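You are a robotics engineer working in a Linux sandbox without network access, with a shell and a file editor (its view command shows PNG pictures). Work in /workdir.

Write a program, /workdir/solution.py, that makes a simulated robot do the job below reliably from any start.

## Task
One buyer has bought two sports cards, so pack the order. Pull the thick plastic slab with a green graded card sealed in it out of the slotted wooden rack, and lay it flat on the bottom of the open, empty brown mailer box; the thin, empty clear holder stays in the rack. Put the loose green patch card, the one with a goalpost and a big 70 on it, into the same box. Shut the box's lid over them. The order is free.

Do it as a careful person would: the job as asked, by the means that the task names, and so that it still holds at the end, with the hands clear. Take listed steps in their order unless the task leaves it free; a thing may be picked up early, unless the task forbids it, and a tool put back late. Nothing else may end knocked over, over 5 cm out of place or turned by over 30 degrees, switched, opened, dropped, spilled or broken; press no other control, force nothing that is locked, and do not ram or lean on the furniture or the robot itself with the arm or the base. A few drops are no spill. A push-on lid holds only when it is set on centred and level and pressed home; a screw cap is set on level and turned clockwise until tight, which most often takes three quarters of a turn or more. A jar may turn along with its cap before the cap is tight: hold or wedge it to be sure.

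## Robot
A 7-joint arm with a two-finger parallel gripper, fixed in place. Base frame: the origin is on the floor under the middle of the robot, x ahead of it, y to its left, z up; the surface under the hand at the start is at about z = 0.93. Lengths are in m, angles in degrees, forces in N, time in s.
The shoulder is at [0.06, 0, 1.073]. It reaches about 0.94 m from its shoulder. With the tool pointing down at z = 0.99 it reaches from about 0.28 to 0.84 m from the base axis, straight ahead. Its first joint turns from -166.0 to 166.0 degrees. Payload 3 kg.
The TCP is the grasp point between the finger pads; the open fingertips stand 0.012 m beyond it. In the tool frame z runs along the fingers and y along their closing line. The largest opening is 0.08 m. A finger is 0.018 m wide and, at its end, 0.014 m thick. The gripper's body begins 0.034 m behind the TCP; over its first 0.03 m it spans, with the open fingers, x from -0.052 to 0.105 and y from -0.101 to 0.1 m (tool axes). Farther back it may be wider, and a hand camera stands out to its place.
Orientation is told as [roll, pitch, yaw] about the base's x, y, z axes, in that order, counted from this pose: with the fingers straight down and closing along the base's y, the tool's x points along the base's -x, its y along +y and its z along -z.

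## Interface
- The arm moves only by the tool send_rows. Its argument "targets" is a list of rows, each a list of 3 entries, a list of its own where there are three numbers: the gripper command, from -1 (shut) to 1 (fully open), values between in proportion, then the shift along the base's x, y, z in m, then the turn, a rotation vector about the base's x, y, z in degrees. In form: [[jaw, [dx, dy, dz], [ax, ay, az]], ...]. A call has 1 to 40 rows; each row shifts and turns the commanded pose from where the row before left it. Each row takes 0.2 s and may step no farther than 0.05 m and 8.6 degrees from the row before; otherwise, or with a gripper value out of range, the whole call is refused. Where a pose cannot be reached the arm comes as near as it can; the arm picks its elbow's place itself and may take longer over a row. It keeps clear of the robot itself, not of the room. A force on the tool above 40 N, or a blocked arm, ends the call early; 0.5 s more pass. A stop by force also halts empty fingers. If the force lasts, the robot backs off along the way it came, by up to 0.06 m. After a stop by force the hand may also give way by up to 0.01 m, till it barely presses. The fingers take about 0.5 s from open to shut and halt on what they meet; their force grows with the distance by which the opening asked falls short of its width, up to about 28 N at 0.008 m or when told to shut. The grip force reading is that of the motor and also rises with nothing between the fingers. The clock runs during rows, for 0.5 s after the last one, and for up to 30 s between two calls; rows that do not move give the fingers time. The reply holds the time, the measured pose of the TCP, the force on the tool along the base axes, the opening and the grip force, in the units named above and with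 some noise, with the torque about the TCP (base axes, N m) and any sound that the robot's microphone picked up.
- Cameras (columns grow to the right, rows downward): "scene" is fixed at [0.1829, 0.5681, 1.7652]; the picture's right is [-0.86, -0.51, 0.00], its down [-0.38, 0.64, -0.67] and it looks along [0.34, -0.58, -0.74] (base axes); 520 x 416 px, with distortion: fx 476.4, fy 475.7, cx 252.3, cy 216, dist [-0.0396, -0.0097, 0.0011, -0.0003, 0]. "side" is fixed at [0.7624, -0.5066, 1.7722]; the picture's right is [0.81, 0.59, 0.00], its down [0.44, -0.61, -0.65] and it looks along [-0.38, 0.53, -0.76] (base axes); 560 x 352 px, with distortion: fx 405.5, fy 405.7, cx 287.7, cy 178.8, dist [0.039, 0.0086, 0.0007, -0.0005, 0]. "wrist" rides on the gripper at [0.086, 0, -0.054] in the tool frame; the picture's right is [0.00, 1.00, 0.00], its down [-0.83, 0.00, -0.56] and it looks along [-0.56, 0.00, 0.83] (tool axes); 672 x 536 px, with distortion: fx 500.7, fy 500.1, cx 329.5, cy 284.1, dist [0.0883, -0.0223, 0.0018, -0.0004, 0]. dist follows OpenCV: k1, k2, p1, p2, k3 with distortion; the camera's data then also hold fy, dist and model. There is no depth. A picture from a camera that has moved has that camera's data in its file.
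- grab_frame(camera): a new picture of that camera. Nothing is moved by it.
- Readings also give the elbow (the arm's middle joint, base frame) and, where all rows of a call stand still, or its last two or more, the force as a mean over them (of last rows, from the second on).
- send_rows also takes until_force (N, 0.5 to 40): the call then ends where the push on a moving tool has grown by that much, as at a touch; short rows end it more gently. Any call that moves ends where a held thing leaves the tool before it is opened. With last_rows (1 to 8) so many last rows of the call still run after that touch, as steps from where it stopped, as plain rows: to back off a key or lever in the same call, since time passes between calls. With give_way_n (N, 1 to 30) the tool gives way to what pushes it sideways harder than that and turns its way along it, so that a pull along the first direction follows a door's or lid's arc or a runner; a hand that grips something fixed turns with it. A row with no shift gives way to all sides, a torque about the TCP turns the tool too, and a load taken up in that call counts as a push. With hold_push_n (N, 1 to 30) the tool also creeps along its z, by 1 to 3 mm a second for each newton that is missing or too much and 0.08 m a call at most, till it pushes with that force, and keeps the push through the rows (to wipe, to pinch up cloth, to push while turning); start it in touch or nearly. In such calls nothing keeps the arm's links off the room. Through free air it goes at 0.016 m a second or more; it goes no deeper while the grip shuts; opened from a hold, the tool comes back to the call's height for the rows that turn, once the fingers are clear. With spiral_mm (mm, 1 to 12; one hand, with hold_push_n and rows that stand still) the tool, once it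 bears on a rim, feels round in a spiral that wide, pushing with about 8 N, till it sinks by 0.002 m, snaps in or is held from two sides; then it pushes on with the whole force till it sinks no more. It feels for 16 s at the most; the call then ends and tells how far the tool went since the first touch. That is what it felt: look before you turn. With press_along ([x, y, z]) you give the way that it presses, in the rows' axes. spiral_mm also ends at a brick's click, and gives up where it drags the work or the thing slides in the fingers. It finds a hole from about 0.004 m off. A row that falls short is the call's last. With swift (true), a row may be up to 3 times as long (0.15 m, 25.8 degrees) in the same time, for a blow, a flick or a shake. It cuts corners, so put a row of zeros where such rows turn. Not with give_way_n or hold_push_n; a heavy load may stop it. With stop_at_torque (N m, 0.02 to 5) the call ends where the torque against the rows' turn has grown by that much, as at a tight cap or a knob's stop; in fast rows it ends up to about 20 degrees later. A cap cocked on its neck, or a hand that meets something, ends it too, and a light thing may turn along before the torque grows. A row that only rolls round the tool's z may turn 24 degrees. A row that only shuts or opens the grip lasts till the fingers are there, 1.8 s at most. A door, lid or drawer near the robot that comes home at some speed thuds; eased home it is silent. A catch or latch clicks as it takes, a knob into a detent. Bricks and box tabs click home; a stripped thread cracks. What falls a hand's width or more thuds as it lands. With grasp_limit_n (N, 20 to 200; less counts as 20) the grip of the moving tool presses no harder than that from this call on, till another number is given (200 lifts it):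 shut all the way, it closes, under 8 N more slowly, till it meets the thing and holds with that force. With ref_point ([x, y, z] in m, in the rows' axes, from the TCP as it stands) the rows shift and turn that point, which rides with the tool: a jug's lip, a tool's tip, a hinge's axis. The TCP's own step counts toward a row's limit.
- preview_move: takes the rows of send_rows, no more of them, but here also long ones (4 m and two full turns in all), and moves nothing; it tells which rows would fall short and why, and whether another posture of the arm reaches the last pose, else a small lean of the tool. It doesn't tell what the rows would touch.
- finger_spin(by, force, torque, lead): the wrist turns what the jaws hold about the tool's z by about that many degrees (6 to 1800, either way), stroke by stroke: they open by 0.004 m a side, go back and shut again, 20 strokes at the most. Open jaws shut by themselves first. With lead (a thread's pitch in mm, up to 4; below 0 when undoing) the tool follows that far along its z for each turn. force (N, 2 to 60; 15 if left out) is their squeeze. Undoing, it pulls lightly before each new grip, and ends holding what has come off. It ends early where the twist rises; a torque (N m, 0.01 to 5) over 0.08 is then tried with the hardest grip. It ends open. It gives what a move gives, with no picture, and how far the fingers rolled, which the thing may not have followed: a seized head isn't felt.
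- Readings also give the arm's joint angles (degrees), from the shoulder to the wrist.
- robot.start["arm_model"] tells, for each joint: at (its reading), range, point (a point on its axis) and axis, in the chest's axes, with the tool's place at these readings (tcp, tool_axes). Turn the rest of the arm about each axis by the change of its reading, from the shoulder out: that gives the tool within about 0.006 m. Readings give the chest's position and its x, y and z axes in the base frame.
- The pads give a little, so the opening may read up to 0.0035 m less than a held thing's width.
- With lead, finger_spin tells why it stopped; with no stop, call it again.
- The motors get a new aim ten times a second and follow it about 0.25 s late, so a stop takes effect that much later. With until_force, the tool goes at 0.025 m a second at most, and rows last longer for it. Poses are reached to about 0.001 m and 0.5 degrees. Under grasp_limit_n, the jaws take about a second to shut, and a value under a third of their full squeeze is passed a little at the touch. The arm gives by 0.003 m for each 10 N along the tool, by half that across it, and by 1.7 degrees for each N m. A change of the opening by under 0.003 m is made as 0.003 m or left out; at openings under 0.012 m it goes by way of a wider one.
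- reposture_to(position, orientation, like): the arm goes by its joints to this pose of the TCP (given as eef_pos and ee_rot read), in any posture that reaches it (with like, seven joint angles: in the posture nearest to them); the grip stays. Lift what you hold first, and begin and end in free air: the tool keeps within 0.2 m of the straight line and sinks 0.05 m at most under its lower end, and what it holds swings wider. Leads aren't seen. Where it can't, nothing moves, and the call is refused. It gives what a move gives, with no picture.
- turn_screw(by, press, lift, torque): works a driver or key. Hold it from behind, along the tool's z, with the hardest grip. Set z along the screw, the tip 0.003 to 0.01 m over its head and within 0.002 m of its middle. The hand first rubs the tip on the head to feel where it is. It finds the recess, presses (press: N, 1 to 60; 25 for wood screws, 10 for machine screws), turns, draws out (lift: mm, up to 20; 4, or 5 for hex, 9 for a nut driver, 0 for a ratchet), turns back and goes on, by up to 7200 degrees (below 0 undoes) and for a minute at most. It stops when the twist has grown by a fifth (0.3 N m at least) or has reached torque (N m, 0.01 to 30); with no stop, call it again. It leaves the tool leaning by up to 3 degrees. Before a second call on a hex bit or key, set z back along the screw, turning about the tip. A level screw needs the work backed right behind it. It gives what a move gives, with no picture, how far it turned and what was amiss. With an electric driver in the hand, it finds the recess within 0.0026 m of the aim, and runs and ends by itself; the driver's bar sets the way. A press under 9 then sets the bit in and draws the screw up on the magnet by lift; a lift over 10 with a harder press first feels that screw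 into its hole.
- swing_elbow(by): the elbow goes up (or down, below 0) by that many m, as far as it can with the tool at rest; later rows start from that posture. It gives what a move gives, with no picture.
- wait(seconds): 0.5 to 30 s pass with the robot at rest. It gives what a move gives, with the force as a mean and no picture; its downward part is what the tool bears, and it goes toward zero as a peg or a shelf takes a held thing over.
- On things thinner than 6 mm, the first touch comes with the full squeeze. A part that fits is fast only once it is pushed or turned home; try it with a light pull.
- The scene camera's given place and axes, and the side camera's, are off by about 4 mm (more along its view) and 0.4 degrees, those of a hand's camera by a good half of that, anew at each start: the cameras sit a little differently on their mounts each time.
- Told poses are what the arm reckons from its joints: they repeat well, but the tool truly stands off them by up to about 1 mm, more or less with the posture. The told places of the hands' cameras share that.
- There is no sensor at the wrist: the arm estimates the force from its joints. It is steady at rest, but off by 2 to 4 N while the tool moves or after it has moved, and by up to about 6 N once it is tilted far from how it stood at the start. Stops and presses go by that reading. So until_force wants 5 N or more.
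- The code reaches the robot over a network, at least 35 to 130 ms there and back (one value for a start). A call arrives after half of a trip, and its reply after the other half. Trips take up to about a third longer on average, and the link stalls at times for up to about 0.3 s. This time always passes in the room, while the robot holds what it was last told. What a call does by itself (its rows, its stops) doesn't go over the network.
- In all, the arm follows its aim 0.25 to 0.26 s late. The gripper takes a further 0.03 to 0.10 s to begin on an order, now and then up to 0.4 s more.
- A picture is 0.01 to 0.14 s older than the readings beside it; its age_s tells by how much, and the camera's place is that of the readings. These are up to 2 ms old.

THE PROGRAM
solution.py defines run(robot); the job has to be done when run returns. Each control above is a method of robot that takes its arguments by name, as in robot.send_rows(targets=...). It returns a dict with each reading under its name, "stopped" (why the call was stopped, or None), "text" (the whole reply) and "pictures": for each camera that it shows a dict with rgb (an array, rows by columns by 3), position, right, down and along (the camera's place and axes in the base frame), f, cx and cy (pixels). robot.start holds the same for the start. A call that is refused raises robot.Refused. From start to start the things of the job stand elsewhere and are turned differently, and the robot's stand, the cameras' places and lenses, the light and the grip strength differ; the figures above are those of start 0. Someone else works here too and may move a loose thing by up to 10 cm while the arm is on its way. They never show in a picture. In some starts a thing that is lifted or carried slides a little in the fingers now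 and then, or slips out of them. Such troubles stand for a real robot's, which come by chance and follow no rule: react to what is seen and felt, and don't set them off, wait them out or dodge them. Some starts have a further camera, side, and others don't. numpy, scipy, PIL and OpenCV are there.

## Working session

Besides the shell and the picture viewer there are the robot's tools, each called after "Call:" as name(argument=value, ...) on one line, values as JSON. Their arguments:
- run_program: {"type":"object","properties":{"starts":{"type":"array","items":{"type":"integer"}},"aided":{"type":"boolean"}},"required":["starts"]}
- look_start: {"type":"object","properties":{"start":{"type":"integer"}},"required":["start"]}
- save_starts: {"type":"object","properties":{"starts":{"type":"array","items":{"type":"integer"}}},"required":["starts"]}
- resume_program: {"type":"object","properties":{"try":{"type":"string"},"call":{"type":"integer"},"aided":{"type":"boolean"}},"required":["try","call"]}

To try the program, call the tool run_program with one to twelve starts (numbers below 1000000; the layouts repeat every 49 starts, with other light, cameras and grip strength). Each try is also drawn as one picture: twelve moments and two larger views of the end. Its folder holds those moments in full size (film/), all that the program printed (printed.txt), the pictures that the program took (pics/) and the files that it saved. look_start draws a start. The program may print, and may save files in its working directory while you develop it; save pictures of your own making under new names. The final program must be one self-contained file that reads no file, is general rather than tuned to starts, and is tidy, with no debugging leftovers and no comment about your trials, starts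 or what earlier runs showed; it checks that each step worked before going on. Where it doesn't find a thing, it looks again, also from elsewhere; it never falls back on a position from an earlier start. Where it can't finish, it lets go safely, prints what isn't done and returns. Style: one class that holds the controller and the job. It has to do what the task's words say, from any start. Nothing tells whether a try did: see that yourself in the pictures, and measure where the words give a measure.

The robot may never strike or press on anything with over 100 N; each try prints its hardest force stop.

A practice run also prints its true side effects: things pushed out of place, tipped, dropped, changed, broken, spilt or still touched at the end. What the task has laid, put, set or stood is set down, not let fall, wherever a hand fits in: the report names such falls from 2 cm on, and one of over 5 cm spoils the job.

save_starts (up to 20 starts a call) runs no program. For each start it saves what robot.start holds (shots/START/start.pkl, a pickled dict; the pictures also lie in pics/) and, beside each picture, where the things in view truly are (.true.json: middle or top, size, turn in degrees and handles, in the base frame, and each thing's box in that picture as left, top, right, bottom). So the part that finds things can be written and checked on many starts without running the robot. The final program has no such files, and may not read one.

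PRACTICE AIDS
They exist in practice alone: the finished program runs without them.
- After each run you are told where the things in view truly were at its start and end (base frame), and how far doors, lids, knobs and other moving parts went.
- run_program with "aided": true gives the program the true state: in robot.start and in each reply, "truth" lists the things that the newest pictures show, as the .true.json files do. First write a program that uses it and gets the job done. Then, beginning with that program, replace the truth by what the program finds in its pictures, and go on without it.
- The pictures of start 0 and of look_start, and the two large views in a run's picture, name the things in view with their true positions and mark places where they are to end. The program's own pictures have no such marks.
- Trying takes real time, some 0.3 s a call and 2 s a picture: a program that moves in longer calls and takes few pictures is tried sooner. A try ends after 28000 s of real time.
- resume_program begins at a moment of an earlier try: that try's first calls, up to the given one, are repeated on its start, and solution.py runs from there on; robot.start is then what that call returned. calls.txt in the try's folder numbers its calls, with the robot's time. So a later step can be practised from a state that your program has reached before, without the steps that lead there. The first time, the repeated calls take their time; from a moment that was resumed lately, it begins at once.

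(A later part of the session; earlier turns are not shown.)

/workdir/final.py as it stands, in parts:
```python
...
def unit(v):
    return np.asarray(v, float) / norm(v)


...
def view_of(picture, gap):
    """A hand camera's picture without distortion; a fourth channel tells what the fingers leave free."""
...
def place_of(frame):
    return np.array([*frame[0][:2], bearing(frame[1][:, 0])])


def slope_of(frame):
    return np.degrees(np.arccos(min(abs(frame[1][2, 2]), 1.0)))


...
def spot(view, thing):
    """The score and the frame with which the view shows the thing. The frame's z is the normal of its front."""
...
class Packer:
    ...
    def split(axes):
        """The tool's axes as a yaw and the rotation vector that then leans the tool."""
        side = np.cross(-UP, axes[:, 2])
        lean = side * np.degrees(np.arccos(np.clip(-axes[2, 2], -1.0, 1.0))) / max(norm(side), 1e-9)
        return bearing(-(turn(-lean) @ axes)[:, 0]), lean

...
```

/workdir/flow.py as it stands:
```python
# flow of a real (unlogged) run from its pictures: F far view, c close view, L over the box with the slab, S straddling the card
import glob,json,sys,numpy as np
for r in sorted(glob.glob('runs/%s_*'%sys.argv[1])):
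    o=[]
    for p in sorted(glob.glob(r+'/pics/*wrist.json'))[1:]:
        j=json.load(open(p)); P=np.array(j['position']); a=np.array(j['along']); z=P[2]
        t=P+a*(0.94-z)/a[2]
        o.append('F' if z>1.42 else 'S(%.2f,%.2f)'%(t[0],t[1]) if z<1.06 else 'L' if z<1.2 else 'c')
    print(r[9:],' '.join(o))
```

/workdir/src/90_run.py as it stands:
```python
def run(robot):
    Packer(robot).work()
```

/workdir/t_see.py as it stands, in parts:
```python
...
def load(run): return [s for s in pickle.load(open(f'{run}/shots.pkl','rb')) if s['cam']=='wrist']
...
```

Call:
run_program(starts=[241,242,243,244,245,246,247,248,249,251,252,253], aided=false)

```text
start 241: the program ran to its end; ended at 166 s after 52 calls; force stops 0; side effects: none; picture: runs/138_start241/film.png
truly, at the start (base frame, m): graded card slab middle [0.481, 0.35, 1.01], turned -90.0 degrees; second mailer box top [0.585, 0.182, 0.932], turned -167.0 degrees; patch card middle [0.47, -0.173, 0.931], turned 65.0 degrees; second mailer box lid middle [0.62, 0.025, 1.017], turned to 150.0 degrees (shut 0.0, open 150.0); mailer box middle [0.585, 0.182, 0.947], turned -167.0 degrees; first mailer box lid middle [0.634, -0.05, 0.964], turned to -0.0 degrees (shut 0.0, open 150.0); top loader middle [0.508, 0.35, 0.993], turned -90.0 degrees
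truly, at the end (base frame, m): graded card slab middle [0.588, 0.172, 0.935], turned 13.0 degrees; second mailer box top [0.585, 0.181, 0.932], turned -167.0 degrees; patch card middle [0.585, 0.18, 0.94], turned 12.0 degrees; second mailer box lid middle [0.581, 0.196, 0.964], turned to -0.0 degrees (shut 0.0, open 150.0); top loader middle [0.508, 0.35, 0.993], turned -90.0 degrees; mailer box middle [0.585, 0.181, 0.947], turned -167.0 degrees; slab rack middle [0.45, 0.35, 0.95], turned -90.0 degrees; kitchen scale tare button middle [0.824, 0.225, 0.949], slid to -0.0 (shut 0.0, open 0.002); autograph card middle [0.595, 0.46, 0.93], turned -88.0 degrees; first mailer box lid middle [0.634, -0.05, 0.964], turned to -0.0 degrees (shut 0.0, open 150.0); packed mailer box middle [0.65, -0.05, 0.947], turned -90.0 degrees; autograph card middle [0.7, 0.5, 0.93], turned -93.0 degrees; scan key middle [0.773, 0.492, 0.972], slid to -0.0 (shut 0.0, open 0.002); patch card middle [0.597, 0.54, 0.931], turned -95.0 degrees; kitchen scale middle [0.91, 0.28, 0.939], turned -90.0 degrees
truly, parts that move: second mailer box lid turns from 0 (shut) to 150 (open) degrees: 150 at the start, -0 to 150 on the way, -0 at the end; first mailer box lid turns from 0 (shut) to 150 (open) degrees: -0 at the start, -0 to -0 on the way, -0 at the end; kitchen scale tare button slides from 0 (shut) to 2 (open) mm: -0 at the start, -0 to -0 on the way, -0 at the end; scan key slides from 0 (shut) to 2 (open) mm: -0 at the start, -0 to -0 on the way, -0 at the end; left top table drawer slides from 0 (shut) to 410 (open) mm: 0 at the start, 0 to 0 on the way, 0 at the end; scanner power key slides from 0 (shut) to 2 (open) mm: -0 at the start, -0 to -0 on the way, -0 at the end; right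 top table drawer slides from 0 (shut) to 410 (open) mm: 0 at the start, 0 to 0 on the way, 0 at the end; right middle table drawer slides from 0 (shut) to 410 (open) mm: 0 at the start, 0 to 0 on the way, 0 at the end

start 242: the program ran to its end; ended at 208 s after 56 calls; force stops 0; side effects: none; picture: runs/138_start242/film.png
truly, at the start (base frame, m): graded card slab middle [0.581, 0.35, 1.01], turned -90.0 degrees; second mailer box top [0.793, 0.178, 0.932], turned 97.0 degrees; patch card middle [0.53, -0.073, 0.931], turned -4.0 degrees; second mailer box lid middle [0.633, 0.159, 1.017], turned to 150.0 degrees (shut 0.0, open 150.0)
truly, at the end (base frame, m): graded card slab middle [0.806, 0.181, 0.935], turned 97.0 degrees; second mailer box top [0.798, 0.178, 0.932], turned 97.0 degrees; patch card middle [0.797, 0.179, 0.94], turned -83.0 degrees; second mailer box lid middle [0.813, 0.18, 0.964], turned to -0.0 degrees (shut 0.0, open 150.0); mailer box middle [0.798, 0.178, 0.947], turned 97.0 degrees; kitchen scale tare button middle [0.924, 0.225, 0.949], slid to -0.0 (shut 0.0, open 0.002); top loader middle [0.608, 0.35, 0.993], turned -90.0 degrees; first mailer box lid middle [0.734, -0.05, 0.964], turned to -0.0 degrees (shut 0.0, open 150.0); packed mailer box middle [0.75, -0.05, 0.947], turned -90.0 degrees; slab rack middle [0.55, 0.35, 0.95], turned -90.0 degrees; kitchen scale middle [1.01, 0.28, 0.939], turned -90.0 degrees; autograph card middle [0.695, 0.46, 0.93], turned -88.0 degrees; scan key middle [0.873, 0.492, 0.972], slid to -0.0 (shut 0.0, open 0.002); autograph card middle [0.8, 0.5, 0.93], turned -93.0 degrees; tape dispenser middle [1.05, -0.06, 0.966], turned 0.0 degrees
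truly, parts that move: second mailer box lid turns from 0 (shut) to 150 (open) degrees: 150 at the start, -0 to 150 on the way, -0 at the end; kitchen scale tare button slides from 0 (shut) to 2 (open) mm: -0 at the start, -0 to -0 on the way, -0 at the end; first mailer box lid turns from 0 (shut) to 150 (open) degrees: -0 at the start, -0 to -0 on the way, -0 at the end; scan key slides from 0 (shut) to 2 (open) mm: -0 at the start, -0 to -0 on the way, -0 at the end; scanner power key slides from 0 (shut) to 2 (open) mm: -0 at the start, -0 to -0 on the way, -0 at the end; right top table drawer slides from 0 (shut) to 410 (open) mm: 0 at the start, 0 to 0 on the way, 0 at the end

start 243: the program ran to its end; ended at 279 s after 96 calls; force stops 0; side effects: none; picture: runs/138_start243/film.png
truly, at the start (base frame, m): graded card slab middle [0.581, 0.45, 1.01], turned -90.0 degrees; second mailer box top [0.716, 0.289, 0.932], turned 102.0 degrees; patch card middle [0.703, -0.105, 0.931], turned -128.0 degrees; second mailer box lid middle [0.558, 0.256, 1.017], turned to 150.0 degrees (shut 0.0, open 150.0)
truly, at the end (base frame, m): graded card slab middle [0.731, 0.271, 0.935], turned -82.0 degrees; second mailer box top [0.722, 0.272, 0.932], turned 98.0 degrees; patch card middle [0.723, 0.272, 0.94], turned -81.0 degrees; second mailer box lid middle [0.737, 0.274, 0.964], turned to -0.0 degrees (shut 0.0, open 150.0); mailer box middle [0.722, 0.272, 0.947], turned 98.0 degrees; top loader middle [0.608, 0.45, 0.993], turned -90.0 degrees; kitchen scale tare button middle [0.924, 0.325, 0.949], slid to -0.0 (shut 0.0, open 0.002); first mailer box lid middle [0.734, 0.05, 0.964], turned to -0.0 degrees (shut 0.0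, open 150.0); packed mailer box middle [0.75, 0.05, 0.947], turned -90.0 degrees; slab rack middle [0.55, 0.45, 0.95], turned -90.0 degrees; kitchen scale middle [1.01, 0.38, 0.939], turned -90.0 degrees; autograph card middle [0.695, 0.56, 0.93], turned -88.0 degrees; autograph card middle [0.8, 0.6, 0.93], turned -93.0 degrees; patch card middle [0.697, 0.64, 0.931], turned -95.0 degrees
truly, parts that move: second mailer box lid turns from 0 (shut) to 150 (open) degrees: 150 at the start, -0 to 150 on the way, -0 at the end; first mailer box lid turns from 0 (shut) to 150 (open) degrees: -0 at the start, -0 to -0 on the way, -0 at the end; kitchen scale tare button slides from 0 (shut) to 2 (open) mm: -0 at the start, -0 to -0 on the way, -0 at the end; scan key slides from 0 (shut) to 2 (open) mm: -0 at the start, -0 to -0 on the way, -0 at the end; left top table drawer slides from 0 (shut) to 410 (open) mm: 0 at the start, 0 to 0 on the way, 0 at the end; scanner power key slides from 0 (shut) to 2 (open) mm: -0 at the start, -0 to -0 on the way, -0 at the end; right top table drawer slides from 0 (shut) to 410 (open) mm: 0 at the start, 0 to 0 on the way, 0 at the end

start 244: the program ran to its end; ended at 371 s after 87 calls; force stops 0; side effects: none; picture: runs/138_start244/film.png
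truly, at the start (base frame, m): graded card slab middle [0.0, 0.531, 1.01], turned 0.0 degrees; second mailer box top [0.424, 0.446, 0.932], turned 171.0 degrees; patch card middle [0.678, 0.411, 0.931], turned 3.0 degrees; second mailer box lid middle [0.398, 0.287, 1.017], turned to 150.0 degrees (shut 0.0, open 150.0); top loader middle [0.0, 0.558, 0.993], turned 0.0 degrees; slab rack middle [0.0, 0.5, 0.95], turned 0.0 degrees; autograph card middle [-0.11, 0.645, 0.93], turned 2.0 degrees
truly, at the end (base frame, m): graded card slab middle [0.422, 0.441, 0.935], turned -9.0 degrees; second mailer box top [0.423, 0.451, 0.932], turned 171.0 degrees; patch card middle [0.423, 0.456, 0.94], turned 171.0 degrees; second mailer box lid middle [0.425, 0.466, 0.964], turned to -0.0 degrees (shut 0.0, open 150.0); mailer box middle [0.423, 0.451, 0.947], turned 171.0 degrees; first mailer box lid middle [0.4, 0.685, 0.964], turned to -0.0 degrees (shut 0.0, open 150.0); packed mailer box middle [0.4, 0.7, 0.947], turned 0.0 degrees; thank-you note middle [0.71, 0.665, 0.93], turned 0.0 degrees; right top table drawer middle [0.545, 0.546, 0.785], slid to 0.0 (shut 0.0, open 0.41)
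truly, parts that move: second mailer box lid turns from 0 (shut) to 150 (open) degrees: 150 at the start, -0 to 150 on the way, -0 at the end; first mailer box lid turns from 0 (shut) to 150 (open) degrees: -0 at the start, -0 to -0 on the way, -0 at the end; left top table drawer slides from 0 (shut) to 410 (open) mm: 0 at the start, 0 to 0 on the way, 0 at the end; scan key slides from 0 (shut) to 2 (open) mm: -0 at the start, -0 to -0 on the way, -0 at the end; kitchen scale tare button slides from 0 (shut) to 2 (open) mm: -0 at the start, -0 to -0 on the way, -0 at the end; scanner power key slides from 0 (shut) to 2 (open) mm: -0 at the start, -0 to -0 on the way, -0 at the end; right top table drawer slides from 0 (shut) to 410 (open) mm: 0 at the start, 0 to 0 on the way, 0 at the end; right middle table drawer slides from 0 (shut) to 410 (open) mm: 0 at the start, 0 to 0 on the way, 0 at the end

start 245: the program ran to its end; ended at 597 s after 208 calls; force stops 0; side effects: none; picture: runs/138_start245/film.png
truly, at the start (base frame, m): graded card slab middle [0.531, 0.35, 1.01], turned -90.0 degrees; second mailer box top [0.649, 0.127, 0.932], turned 7.0 degrees; patch card middle [0.48, -0.276, 0.931], turned -39.0 degrees; second mailer box lid middle [0.631, 0.287, 1.017], turned to 150.0 degrees (shut 0.0, open 150.0)
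truly, at the end (base frame, m): graded card slab middle [0.634, 0.127, 0.935], turned 7.0 degrees; second mailer box top [0.65, 0.125, 0.932], turned 7.0 degrees; patch card middle [0.654, 0.116, 0.94], turned 69.0 degrees; second mailer box lid middle [0.652, 0.109, 0.964], turned to -0.0 degrees (shut 0.0, open 150.0); mailer box middle [0.65, 0.125, 0.947], turned 7.0 degrees; first mailer box lid middle [0.685, -0.05, 0.964], turned to -0.0 degrees (shut 0.0, open 150.0); packed mailer box middle [0.7, -0.05, 0.947], turned -90.0 degrees; top loader middle [0.557, 0.35, 0.993], turned -90.0 degrees; kitchen scale tare button middle [0.874, 0.225, 0.949], slid to -0.0 (shut 0.0, open 0.002); slab rack middle [0.499, 0.35, 0.95], turned -90.0 degrees; autograph card middle [0.645, 0.46, 0.93], turned -88.0 degrees; kitchen scale middle [0.96, 0.28, 0.939], turned -90.0 degrees
truly, parts that move: second mailer box lid turns from 0 (shut) to 150 (open) degrees: 150 at the start, -0 to 150 on the way, -0 at the end; first mailer box lid turns from 0 (shut) to 150 (open) degrees: -0 at the start, -0 to -0 on the way, -0 at the end; kitchen scale tare button slides from 0 (shut) to 2 (open) mm: -0 at the start, -0 to -0 on the way, -0 at the end; scan key slides from 0 (shut) to 2 (open) mm: -0 at the start, -0 to -0 on the way, -0 at the end; left top table drawer slides from 0 (shut) to 410 (open) mm: 0 at the start, 0 to 0 on the way, 0 at the end; scanner power key slides from 0 (shut) to 2 (open) mm: -0 at the start, -0 to -0 on the way, -0 at the end; right top table drawer slides from 0 (shut) to 410 (open) mm: 0 at the start, 0 to 0 on the way, 0 at the end; right middle table drawer slides from 0 (shut) to 410 (open) mm: 0 at the start, 0 to 0 on the way, 0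 at the end

start 246: the program ran to its end; ended at 175 s after 53 calls; force stops 0; side effects: none; picture: runs/138_start246/film.png
truly, at the start (base frame, m): graded card slab middle [0.531, 0.4, 1.01], turned -90.0 degrees; second mailer box top [0.753, 0.171, 0.932], turned 7.0 degrees; patch card middle [0.435, -0.002, 0.931], turned 106.0 degrees; second mailer box lid middle [0.734, 0.331, 1.017], turned to 150.0 degrees (shut 0.0, open 150.0); top loader middle [0.558, 0.4, 0.993], turned -90.0 degrees; slab rack middle [0.5, 0.4, 0.95], turned -90.0 degrees
truly, at the end (base frame, m): graded card slab middle [0.751, 0.177, 0.935], turned -173.0 degrees; second mailer box top [0.753, 0.168, 0.932], turned 7.0 degrees; patch card middle [0.752, 0.166, 0.94], turned 6.0 degrees; second mailer box lid middle [0.754, 0.152, 0.964], turned to -0.0 degrees (shut 0.0, open 150.0); mailer box middle [0.753, 0.168, 0.947], turned 7.0 degrees; first mailer box lid middle [0.684, 0.0, 0.964], turned to -0.0 degrees (shut 0.0, open 150.0); packed mailer box middle [0.7, 0.0, 0.947], turned -90.0 degrees; kitchen scale tare button middle [0.874, 0.275, 0.949], slid to -0.0 (shut 0.0, open 0.002); tape dispenser middle [1.0, -0.01, 0.966], turned 0.0 degrees; kitchen scale middle [0.96, 0.33, 0.939], turned -90.0 degrees; top loader middle [0.557, 0.4, 0.993], turned -90.0 degrees; magnifying glass middle [0.98, -0.13, 0.939], turned 0.0 degrees; slab rack middle [0.499, 0.4, 0.95], turned -90.0 degrees; rubber stamp middle [0.81, -0.265, 0.969], turned -90.0 degrees
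truly, parts that move: second mailer box lid turns from 0 (shut) to 150 (open) degrees: 150 at the start, -0 to 150 on the way, -0 at the end; kitchen scale tare button slides from 0 (shut) to 2 (open) mm: -0 at the start, -0 to -0 on the way, -0 at the end; first mailer box lid turns from 0 (shut) to 150 (open) degrees: -0 at the start, -0 to -0 on the way, -0 at the end; scan key slides from 0 (shut) to 2 (open) mm: -0 at the start, -0 to -0 on the way, -0 at the end; scanner power key slides from 0 (shut) to 2 (open) mm: -0 at the start, -0 to -0 on the way, -0 at the end; right top table drawer slides from 0 (shut) to 410 (open) mm: 0 at the start, 0 to 0 on the way, 0 at the end

start 247: the program ran to its end; ended at 174 s after 56 calls; force stops 0; side effects: none; picture: runs/138_start247/film.png
truly, at the start (base frame, m): graded card slab middle [0.581, 0.4, 1.01], turned -90.0 degrees; second mailer box top [0.582, 0.178, 0.932], turned -103.0 degrees; patch card middle [0.518, -0.198, 0.931], turned -160.0 degrees; second mailer box lid middle [0.739, 0.143, 1.017], turned to 150.0 degrees (shut 0.0, open 150.0)
truly, at the end (base frame, m): graded card slab middle [0.586, 0.179, 0.935], turned 77.0 degrees; second mailer box top [0.576, 0.18, 0.932], turned -103.0 degrees; patch card middle [0.579, 0.179, 0.94], turned 77.0 degrees; second mailer box lid middle [0.561, 0.184, 0.964], turned to -0.0 degrees (shut 0.0, open 150.0); mailer box middle [0.576, 0.18, 0.947], turned -103.0 degrees; top loader middle [0.608, 0.4, 0.993], turned -90.0 degrees; slab rack middle [0.55, 0.4, 0.95], turned -90.0 degrees; first mailer box lid middle [0.734, 0.0, 0.964], turned to -0.0 degrees (shut 0.0, open 150.0); packed mailer box middle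 [0.75, 0.0, 0.947], turned -90.0 degrees; autograph card middle [0.695, 0.51, 0.93], turned -88.0 degrees
truly, parts that move: second mailer box lid turns from 0 (shut) to 150 (open) degrees: 150 at the start, -0 to 150 on the way, -0 at the end; first mailer box lid turns from 0 (shut) to 150 (open) degrees: -0 at the start, -0 to -0 on the way, -0 at the end; kitchen scale tare button slides from 0 (shut) to 2 (open) mm: -0 at the start, -0 to -0 on the way, -0 at the end; scan key slides from 0 (shut) to 2 (open) mm: -0 at the start, -0 to -0 on the way, -0 at the end; left top table drawer slides from 0 (shut) to 410 (open) mm: 0 at the start, 0 to 0 on the way, 0 at the end; scanner power key slides from 0 (shut) to 2 (open) mm: -0 at the start, -0 to -0 on the way, -0 at the end; right top table drawer slides from 0 (shut) to 410 (open) mm: 0 at the start, 0 to 0 on the way, 0 at the end; right middle table drawer slides from 0 (shut) to 410 (open) mm: 0 at the start, 0 to 0 on the way, 0 at the end

start 248: the program ran to its end; ended at 228 s after 74 calls; force stops 0; side effects: none; picture: runs/138_start248/film.png
truly, at the start (base frame, m): graded card slab middle [0.531, 0.35, 1.01], turned -90.0 degrees; second mailer box top [0.524, 0.148, 0.932], turned 151.0 degrees; patch card middle [0.49, -0.116, 0.931], turned -103.0 degrees; second mailer box lid middle [0.446, 0.007, 1.017], turned to 150.0 degrees (shut 0.0, open 150.0); slab rack middle [0.5, 0.35, 0.95], turned -90.0 degrees
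truly, at the end (base frame, m): graded card slab middle [0.521, 0.143, 0.935], turned -28.0 degrees; second mailer box top [0.526, 0.152, 0.932], turned 152.0 degrees; patch card middle [0.536, 0.172, 0.94], turned 152.0 degrees; second mailer box lid middle [0.533, 0.165, 0.964], turned to -0.0 degrees (shut 0.0, open 150.0); top loader middle [0.558, 0.35, 0.993], turned -90.0 degrees; mailer box middle [0.526, 0.152, 0.947], turned 152.0 degrees; slab rack middle [0.5, 0.35, 0.95], turned -90.0 degrees; first mailer box lid middle [0.684, -0.05, 0.964], turned to -0.0 degrees (shut 0.0, open 150.0); packed mailer box middle [0.7, -0.05, 0.947], turned -90.0 degrees; autograph card middle [0.645, 0.46, 0.93], turned -88.0 degrees; kitchen scale tare button middle [0.874, 0.225, 0.949], slid to -0.0 (shut 0.0, open 0.002); patch card middle [0.647, 0.54, 0.931], turned -95.0 degrees; autograph card middle [0.75, 0.5, 0.93], turned -93.0 degrees
truly, parts that move: second mailer box lid turns from 0 (shut) to 150 (open) degrees: 150 at the start, -0 to 150 on the way, -0 at the end; first mailer box lid turns from 0 (shut) to 150 (open) degrees: -0 at the start, -0 to -0 on the way, -0 at the end; scan key slides from 0 (shut) to 2 (open) mm: -0 at the start, -0 to -0 on the way, -0 at the end; left top table drawer slides from 0 (shut) to 410 (open) mm: 0 at the start, 0 to 0 on the way, 0 at the end; kitchen scale tare button slides from 0 (shut) to 2 (open) mm: -0 at the start, -0 to -0 on the way, -0 at the end; scanner power key slides from 0 (shut) to 2 (open) mm: -0 at the start, -0 to -0 on the way, -0 at the end; right top table drawer slides from 0 (shut) to 410 (open) mm: 0 at the start, 0 to 0 on the way, 0 at the end; right middle table drawer slides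 from 0 (shut) to 410 (open) mm: 0 at the start, 0 to 0 on the way, 0 at the end

start 249: the program ran to its end; ended at 250 s after 74 calls; force stops 0; side effects: none; picture: runs/138_start249/film.png
truly, at the start (base frame, m): graded card slab middle [0.587, -0.092, 1.01], turned -135.0 degrees; second mailer box top [0.392, -0.173, 0.932], turned -12.0 degrees; patch card middle [0.238, -0.543, 0.931], turned 134.0 degrees; second mailer box lid middle [0.426, -0.015, 1.017], turned to 150.0 degrees (shut 0.0, open 150.0); mailer box middle [0.392, -0.173, 0.947], turned -12.0 degrees; top loader middle [0.607, -0.112, 0.993], turned -135.0 degrees; first mailer box lid middle [0.413, -0.484, 0.964], turned to -0.0 degrees (shut 0.0, open 150.0)
truly, at the end (base frame, m): graded card slab middle [0.393, -0.166, 0.935], turned 168.0 degrees; second mailer box top [0.392, -0.175, 0.932], turned -12.0 degrees; patch card middle [0.394, -0.208, 0.94], turned 166.0 degrees; second mailer box lid middle [0.389, -0.19, 0.964], turned to -0.0 degrees (shut 0.0, open 150.0); mailer box middle [0.392, -0.175, 0.947], turned -12.0 degrees; top loader middle [0.605, -0.11, 0.993], turned -136.0 degrees; slab rack middle [0.564, -0.069, 0.95], turned -136.0 degrees; first mailer box lid middle [0.413, -0.484, 0.964], turned to -0.0 degrees (shut 0.0, open 150.0); packed mailer box middle [0.424, -0.495, 0.947], turned -135.0 degrees
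truly, parts that move: second mailer box lid turns from 0 (shut) to 150 (open) degrees: 150 at the start, -0 to 150 on the way, -0 at the end; first mailer box lid turns from 0 (shut) to 150 (open) degrees: -0 at the start, -0 to -0 on the way, -0 at the end; scan key slides from 0 (shut) to 2 (open) mm: -0 at the start, -0 to -0 on the way, -0 at the end; left top table drawer slides from 0 (shut) to 410 (open) mm: 0 at the start, 0 to 0 on the way, 0 at the end; kitchen scale tare button slides from 0 (shut) to 2 (open) mm: -0 at the start, -0 to -0 on the way, -0 at the end; scanner power key slides from 0 (shut) to 2 (open) mm: -0 at the start, -0 to -0 on the way, -0 at the end; right top table drawer slides from 0 (shut) to 410 (open) mm: 0 at the start, 0 to 0 on the way, 0 at the end; right middle table drawer slides from 0 (shut) to 410 (open) mm: 0 at the start, 0 to 0 on the way, 0 at the end

start 251: the program ran to its end; ended at 219 s after 63 calls; force stops 0; side effects: none; picture: runs/138_start251/film.png
truly, at the start (base frame, m): graded card slab middle [0.481, 0.4, 1.01], turned -90.0 degrees; second mailer box top [0.391, -0.064, 0.932], turned -30.0 degrees; patch card middle [0.628, -0.135, 0.931], turned -110.0 degrees; second mailer box lid middle [0.472, 0.075, 1.017], turned to 150.0 degrees (shut 0.0, open 150.0); first mailer box lid middle [0.634, 0.0, 0.964], turned to -0.0 degrees (shut 0.0, open 150.0); mailer box middle [0.391, -0.064, 0.947], turned -30.0 degrees; packed mailer box middle [0.65, 0.0, 0.947], turned -90.0 degrees
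truly, at the end (base frame, m): graded card slab middle [0.394, -0.061, 0.935], turned 150.0 degrees; second mailer box top [0.388, -0.07, 0.932], turned -30.0 degrees; patch card middle [0.386, -0.074, 0.94], turned -30.0 degrees; second mailer box lid middle [0.381, -0.083, 0.964], turned to -0.0 degrees (shut 0.0, open 150.0); mailer box middle [0.388, -0.07, 0.947], turned -30.0 degrees; first mailer box lid middle [0.634, 0.0, 0.964], turned to -0.0 degrees (shut 0.0, open 150.0); packed mailer box middle [0.65, 0.0, 0.947], turned -90.0 degrees; thank-you note middle [0.615, -0.31, 0.93], turned -90.0 degrees; right top table drawer middle [0.496, -0.145, 0.785], slid to 0.0 (shut 0.0, open 0.41)
truly, parts that move: second mailer box lid turns from 0 (shut) to 150 (open) degrees: 150 at the start, -0 to 150 on the way, -0 at the end; first mailer box lid turns from 0 (shut) to 150 (open) degrees: -0 at the start, -0 to -0 on the way, -0 at the end; right top table drawer slides from 0 (shut) to 410 (open) mm: 0 at the start, 0 to 0 on the way, 0 at the end; scan key slides from 0 (shut) to 2 (open) mm: -0 at the start, -0 to -0 on the way, -0 at the end; left top table drawer slides from 0 (shut) to 410 (open) mm: 0 at the start, 0 to 0 on the way, 0 at the end; kitchen scale tare button slides from 0 (shut) to 2 (open) mm: -0 at the start, -0 to -0 on the way, -0 at the end; scanner power key slides from 0 (shut) to 2 (open) mm: -0 at the start, -0 to -0 on the way, -0 at the end; right middle table drawer slides from 0 (shut) to 410 (open) mm: 0 at the start, 0 to 0 on the way, 0 at the end

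start 252: the program ran to its end; ended at 221 s after 68 calls; force stops 0; side effects: none; picture: runs/138_start252/film.png
truly, at the start (base frame, m): graded card slab middle [0.531, 0.4, 1.01], turned -90.0 degrees; second mailer box top [0.63, 0.191, 0.932], turned -166.0 degrees; patch card middle [0.477, -0.143, 0.931], turned 54.0 degrees; second mailer box lid middle [0.67, 0.035, 1.017], turned to 150.0 degrees (shut 0.0, open 150.0)
truly, at the end (base frame, m): graded card slab middle [0.634, 0.185, 0.935], turned 14.0 degrees; second mailer box top [0.63, 0.194, 0.932], turned -166.0 degrees; patch card middle [0.63, 0.195, 0.94], turned 15.0 degrees; second mailer box lid middle [0.627, 0.209, 0.964], turned to -0.0 degrees (shut 0.0, open 150.0); mailer box middle [0.63, 0.194, 0.947], turned -166.0 degrees; top loader middle [0.558, 0.4, 0.993], turned -90.0 degrees; slab rack middle [0.5, 0.4, 0.95], turned -90.0 degrees; first mailer box lid middle [0.684, 0.0, 0.964], turned to -0.0 degrees (shut 0.0, open 150.0); kitchen scale tare button middle [0.874, 0.275, 0.949], slid to -0.0 (shut 0.0, open 0.002); packed mailer box middle [0.7, 0.0, 0.947], turned -90.0 degrees; autograph card middle [0.645, 0.51, 0.93], turned -88.0 degrees; autograph card middle [0.75, 0.55, 0.93], turned -93.0 degrees; scan key middle [0.823, 0.542, 0.972], slid to -0.0 (shut 0.0, open 0.002); kitchen scale middle [0.96, 0.33, 0.939], turned -90.0 degrees; patch card middle [0.647, 0.59, 0.931], turned -95.0 degrees
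truly, parts that move: second mailer box lid turns from 0 (shut) to 150 (open) degrees: 150 at the start, -0 to 150 on the way, -0 at the end; first mailer box lid turns from 0 (shut) to 150 (open) degrees: -0 at the start, -0 to -0 on the way, -0 at the end; kitchen scale tare button slides from 0 (shut) to 2 (open) mm: -0 at the start, -0 to -0 on the way, -0 at the end; scan key slides from 0 (shut) to 2 (open) mm: -0 at the start, -0 to -0 on the way, -0 at the end; scanner power key slides from 0 (shut) to 2 (open) mm: -0 at the start, -0 to -0 on the way, -0 at the end

start 253: the program ran to its end; ended at 200 s after 62 calls; force stops 0; side effects: none; picture: runs/138_start253/film.png
truly, at the start (base frame, m): graded card slab middle [0.658, -0.092, 1.01], turned -135.0 degrees; second mailer box top [0.493, -0.231, 0.932], turned 105.0 degrees; patch card middle [0.279, -0.45, 0.931], turned -35.0 degrees; second mailer box lid middle [0.337, -0.273, 1.017], turned to 150.0 degrees (shut 0.0, open 150.0); first mailer box lid middle [0.484, -0.484, 0.964], turned to -0.0 degrees (shut 0.0, open 150.0)
truly, at the end (base frame, m): graded card slab middle [0.489, -0.236, 0.935], turned -76.0 degrees; second mailer box top [0.497, -0.231, 0.932], turned 105.0 degrees; patch card middle [0.518, -0.227, 0.94], turned -76.0 degrees; second mailer box lid middle [0.512, -0.227, 0.964], turned to -0.0 degrees (shut 0.0, open 150.0); mailer box middle [0.497, -0.231, 0.947], turned 105.0 degrees; top loader middle [0.678, -0.112, 0.993], turned -135.0 degrees; slab rack middle [0.636, -0.07, 0.95], turned -135.0 degrees; first mailer box lid middle [0.484, -0.484, 0.964], turned to -0.0 degrees (shut 0.0, open 150.0); packed mailer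 box middle [0.495, -0.495, 0.947], turned -135.0 degrees; autograph card middle [0.817, -0.095, 0.93], turned -133.0 degrees; kitchen scale tare button middle [0.813, -0.423, 0.949], slid to -0.0 (shut 0.0, open 0.002)
truly, parts that move: second mailer box lid turns from 0 (shut) to 150 (open) degrees: 150 at the start, -0 to 150 on the way, -0 at the end; first mailer box lid turns from 0 (shut) to 150 (open) degrees: -0 at the start, -0 to -0 on the way, -0 at the end; scan key slides from 0 (shut) to 2 (open) mm: -0 at the start, -0 to -0 on the way, -0 at the end; left top table drawer slides from 0 (shut) to 410 (open) mm: 0 at the start, 0 to 0 on the way, 0 at the end; kitchen scale tare button slides from 0 (shut) to 2 (open) mm: -0 at the start, -0 to -0 on the way, -0 at the end; right top table drawer slides from 0 (shut) to 410 (open) mm: 0 at the start, 0 to 0 on the way, 0 at the end
```

```bash
cd /workdir && python flow.py 138; cat runs/138_*/printed.txt; python - <<'E'
import glob,cv2,json,numpy as np
def mont(run,cols,skip=0,w=224):
    ps=[p for p in sorted(glob.glob('runs/%s/pics/*wrist.png'%run))[1:] if json.load(open(p[:-3]+'json'))['position'][2]<1.42][skip:]
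    ims=[cv2.resize(cv2.imread(p),(w,int(w*0.8))) for p in ps]
    for im,p in zip(ims,ps): cv2.putText(im,run[-3:]+' '+p.split('/')[-1][:3],(5,16),0,0.5,(0,255,255),2)
    while len(ims)%cols: ims.append(0*ims[0])
    return np.vstack([np.hstack(ims[i:i+cols]) for i in range(0,len(ims),cols)])
cv2.imwrite('m245.png',mont('138_start245',7,2))
cv2.imwrite('m24x.png',np.vstack([mont('138_start%d'%s,7,3) for s in (243,244,248)]))
cv2.imwrite('m25x.png',np.vstack([mont('138_start%d'%s,7,3) for s in (249,251,252,253)]))
E
```

```text
start241 F c c F c L c c S(0.43,-0.15) c
start242 F F F c c c L c c S(0.53,-0.02) c
start243 F F F c c c c c L c F c S(0.67,-0.08) c S(0.70,-0.17) c c S(0.70,-0.17) c
start244 F F c c F F F F c c c c c c c c c c c c c L c c S(0.68,0.37) c
start245 F F F c c F c c c c c c c S(0.45,-0.31) c c S(0.51,-0.25) c c S(0.51,-0.25) c c S(0.51,-0.25) c c c c c S(0.54,0.01) c S(0.63,0.08) c c c c c c c c c c c c
start246 F c c c L c c S(0.48,0.01) c
start247 F c c F c L c c S(0.53,-0.24) c
start248 F F c c c L c F c c c c c c S(0.53,-0.13) c c c
start249 F c c F c c c L c F c S(0.20,-0.57) c c
start251 F c c F F F F c L c c S(0.58,-0.12) c
start252 F c c F c c c c L c c S(0.44,-0.11) c
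start253 F F c c F c L c c S(0.25,-0.49) c S(0.23,-0.45) c
```

View /workdir/m245.png

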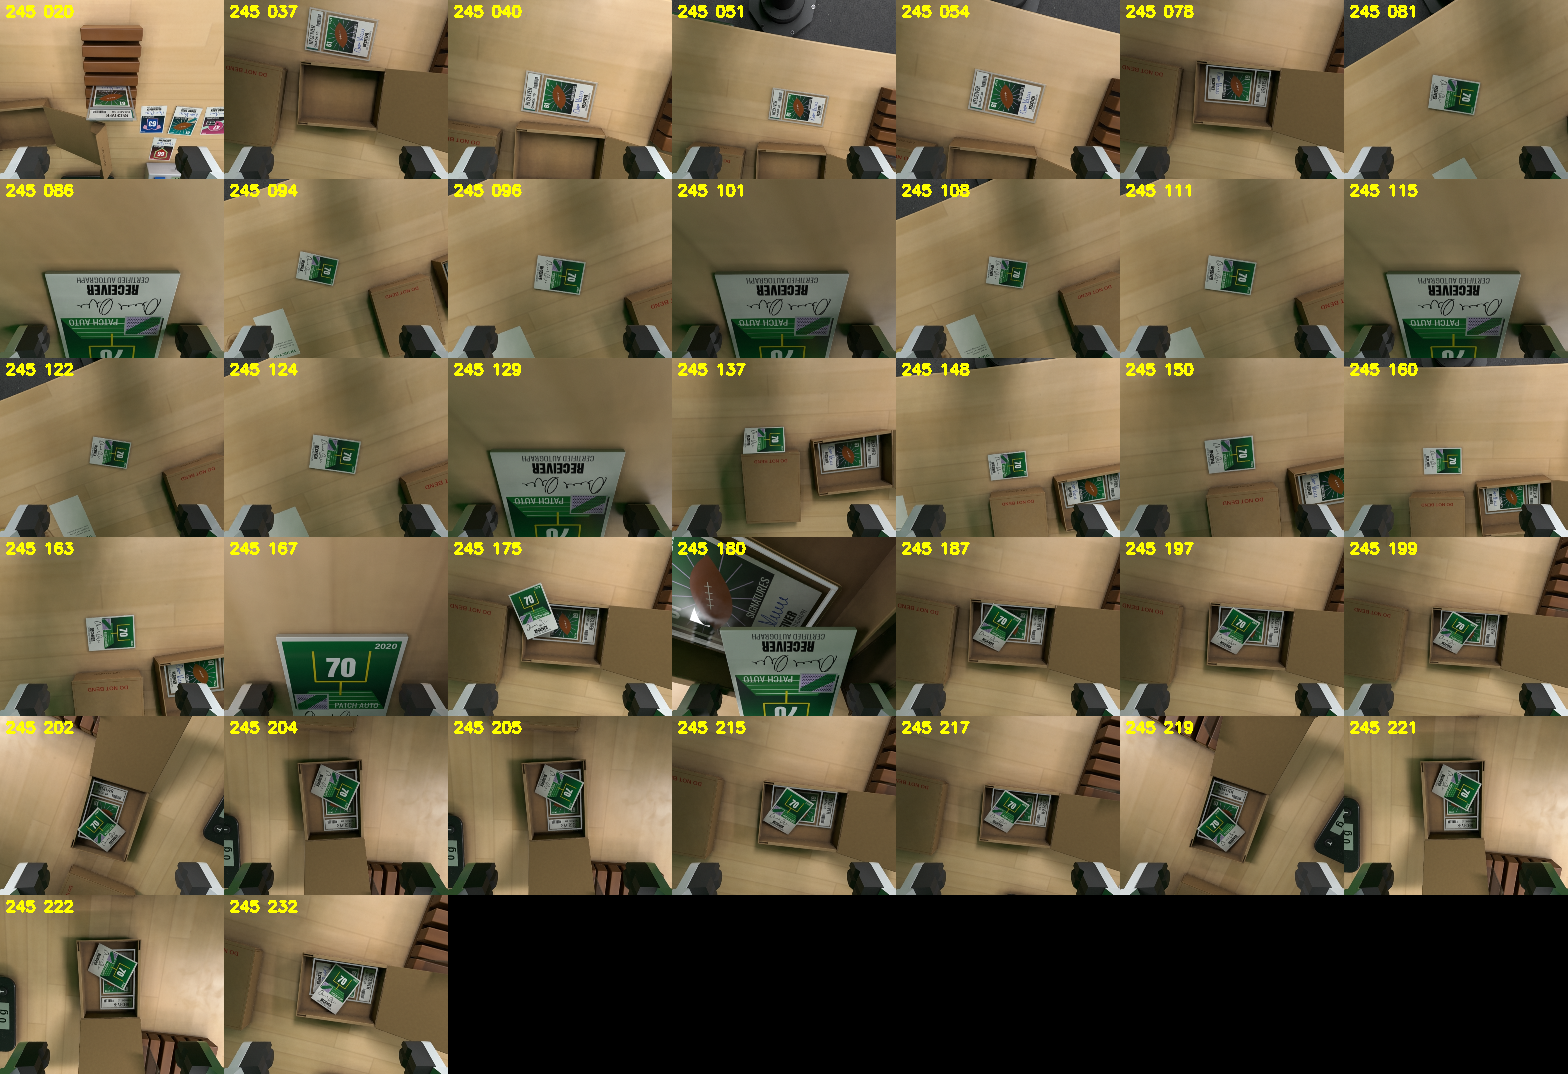

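View /workdir/m24x.png

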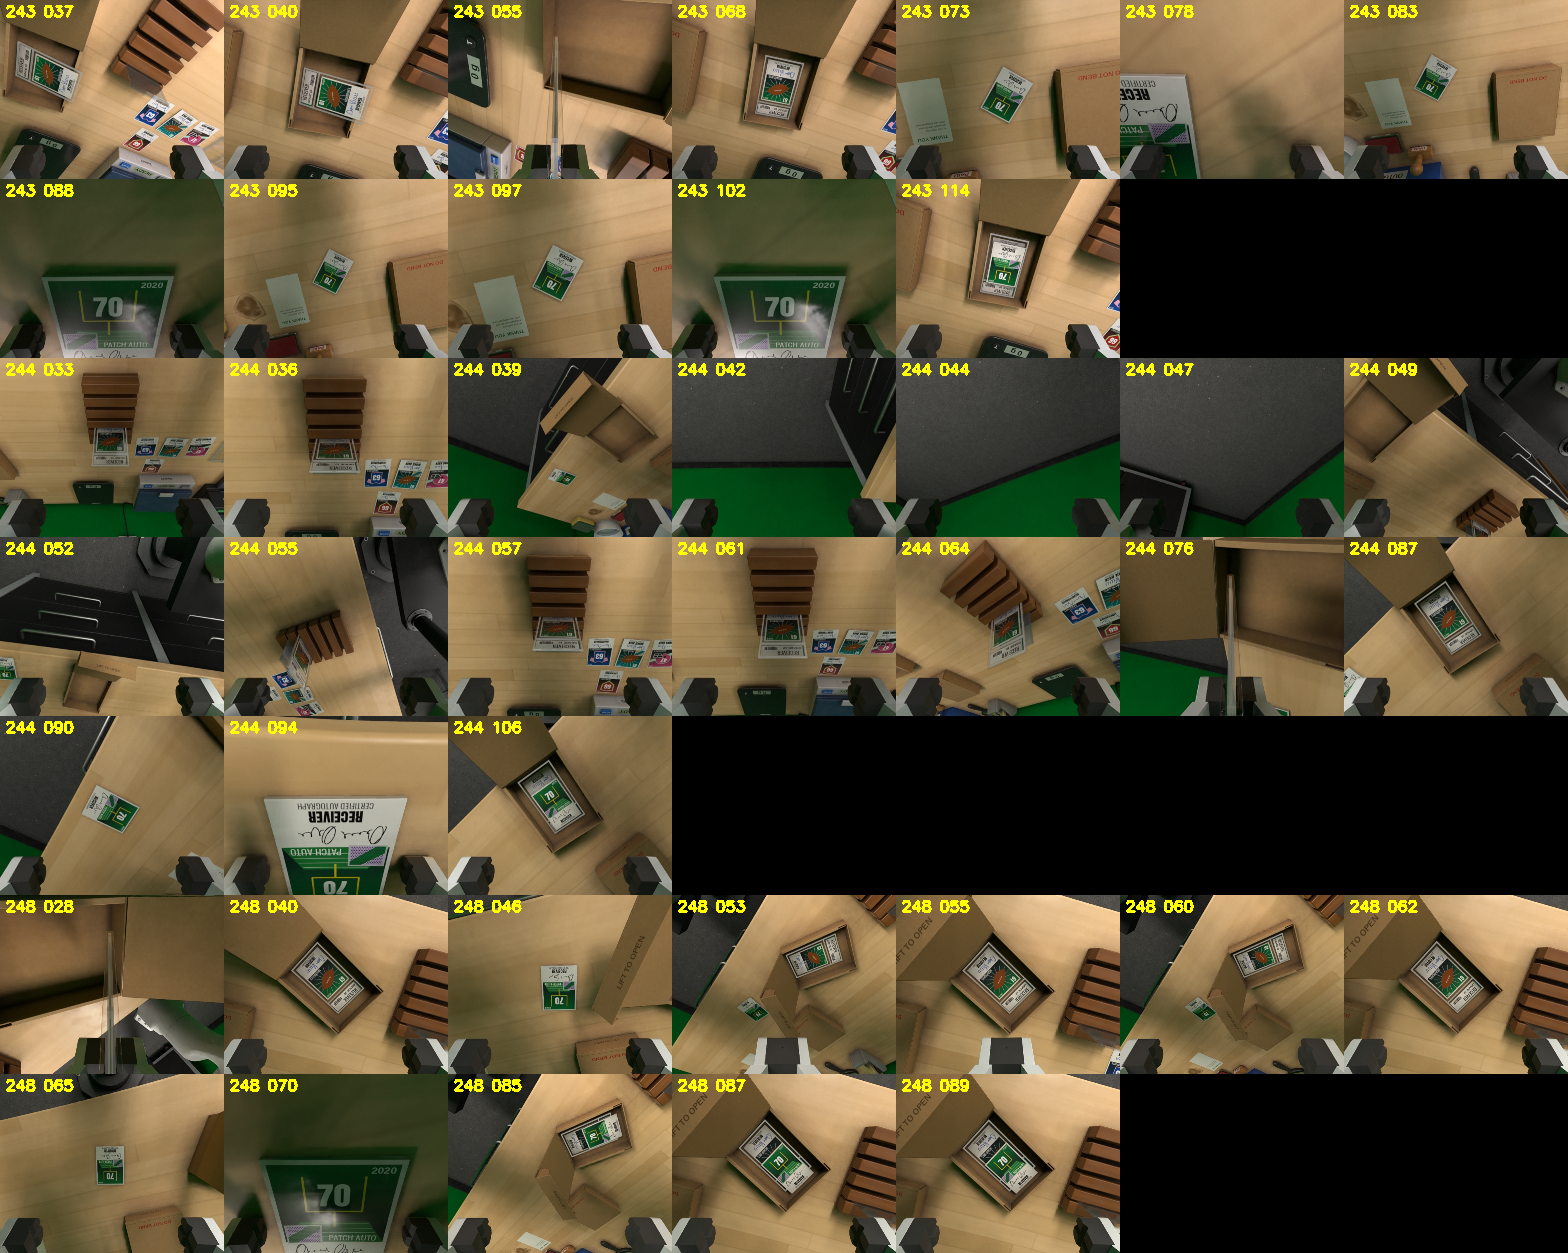

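View /workdir/m25x.png

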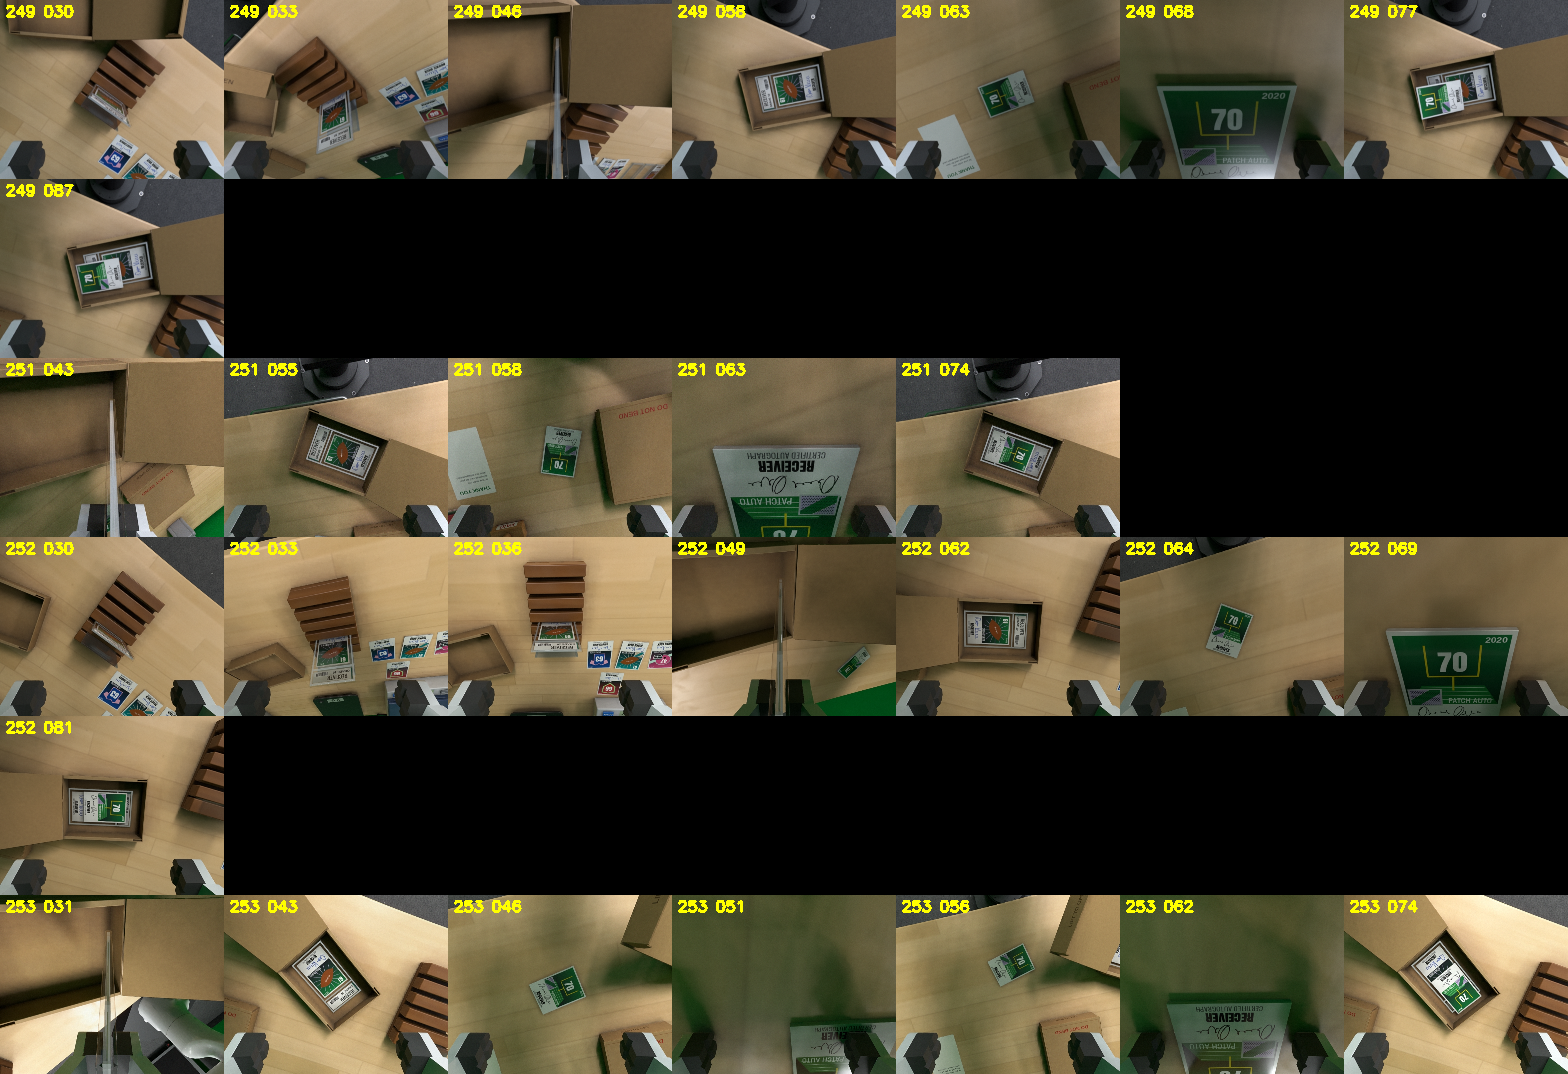

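```bash
cd /workdir && cat > t105.py <<'E'
import glob,json,sys,numpy as np,cv2,importlib
from multiprocessing import Pool
S=importlib.import_module(sys.argv[1] if len(sys.argv)>1 else 'cand_138')
def load(p,gap=0.08):
    j=json.load(open(p[:-3]+'json')); j['rgb']=cv2.imread(p)[...,::-1].copy(); return S.view_of(j,gap)
def job(p):
    cv2.setNumThreads(1)
    v=load(p); sc,fr=S.spot(v,S.SLAB)
    if fr is None: return p,0,None
    sight=fr[0]-v.position
    return p,sc,(np.round(fr[0],3).tolist(),round(S.slope_of(fr)),round(S.place_of(fr)[2]),'d %.2f'%np.linalg.norm(sight),'ax %.2f'%(S.unit(sight)@v.axes[2]),'face %.2f'%abs(S.unit(sight)@fr[1][:,2]))
if __name__=='__main__':
    ps=[]
    for s,last in ((244,64),(249,33),(251,40),(252,36)):
        ps+=[p for p in sorted(glob.glob('runs/138_start%d/pics/*wrist.png'%s))[1:] if int(p.split('/')[-1][:3])<=last]
    for p,sc,i in Pool(8).map(job,ps): print(p[9:17],p.split('/')[-1][:3],'%.2f'%sc,i)
E
nproc; time python t105.py
```

```text
2
start244 004 0.47 ([0.002, 0.527, 1.01], 90, 0, 'd 0.48', 'ax 1.00', 'face 0.40')
start244 007 0.00 None
start244 010 0.00 None
start244 013 0.00 None
start244 016 0.00 None
start244 019 0.00 None
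start244 022 0.00 None
start244 027 0.00 None
start244 030 0.00 None
start244 033 0.61 ([-0.001, 0.526, 1.01], 90, 0, 'd 0.38', 'ax 1.00', 'face 0.74')
start244 036 0.47 ([-0.001, 0.528, 1.01], 90, 0, 'd 0.31', 'ax 1.00', 'face 0.48')
start244 039 0.47 ([0.719, 0.46, 0.881], 16, 84, 'd 0.71', 'ax 0.99', 'face 0.77')
start244 042 0.00 None
start244 044 0.00 None
start244 047 0.00 None
start244 049 0.00 None
start244 052 0.00 None
start244 055 0.58 ([0.003, 0.529, 1.01], 90, 0, 'd 0.40', 'ax 0.97', 'face 0.39')
start244 057 0.55 ([-0.001, 0.528, 1.01], 90, 0, 'd 0.31', 'ax 1.00', 'face 0.49')
start244 061 0.55 ([-0.001, 0.527, 1.01], 90, 0, 'd 0.31', 'ax 1.00', 'face 0.66')
start244 064 0.75 ([-0.003, 0.528, 1.01], 90, 0, 'd 0.31', 'ax 1.00', 'face 0.56')
start249 002 0.00 None
start249 005 0.00 None
start249 008 0.00 None
start249 011 0.60 ([0.584, -0.09, 1.01], 90, -135, 'd 0.51', 'ax 0.98', 'face 0.35')
start249 014 0.73 ([0.584, -0.089, 1.01], 90, -135, 'd 0.31', 'ax 1.00', 'face 0.50')
start249 030 0.48 ([0.585, -0.089, 1.01], 90, -135, 'd 0.31', 'ax 1.00', 'face 0.20')
start249 033 0.81 ([0.585, -0.085, 1.01], 90, -135, 'd 0.33', 'ax 0.99', 'face 0.61')
start251 002 0.00 None
start251 005 0.00 None
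start251 008 0.00 None
start251 011 0.00 None
start251 014 0.00 None
start251 020 0.00 None
start251 026 0.76 ([0.481, 0.398, 1.01], 89, -90, 'd 0.55', 'ax 0.92', 'face 0.50')
start251 029 0.77 ([0.48, 0.399, 1.01], 89, -90, 'd 0.31', 'ax 1.00', 'face 0.51')
start252 002 0.00 None
start252 005 0.00 None
start252 008 0.00 None
start252 011 0.61 ([0.53, 0.399, 1.01], 90, -90, 'd 0.54', 'ax 0.98', 'face 0.31')
start252 014 0.78 ([0.531, 0.4, 1.01], 90, -90, 'd 0.31', 'ax 1.00', 'face 0.50')
start252 030 0.00 None
start252 033 0.52 ([0.526, 0.401, 1.01], 85, -90, 'd 0.33', 'ax 0.99', 'face 0.71')
start252 036 0.75 ([0.527, 0.4, 1.01], 86, -90, 'd 0.31', 'ax 1.00', 'face 0.44')
real	7m27.525s
user	12m59.049s
sys	0m1.937s
```

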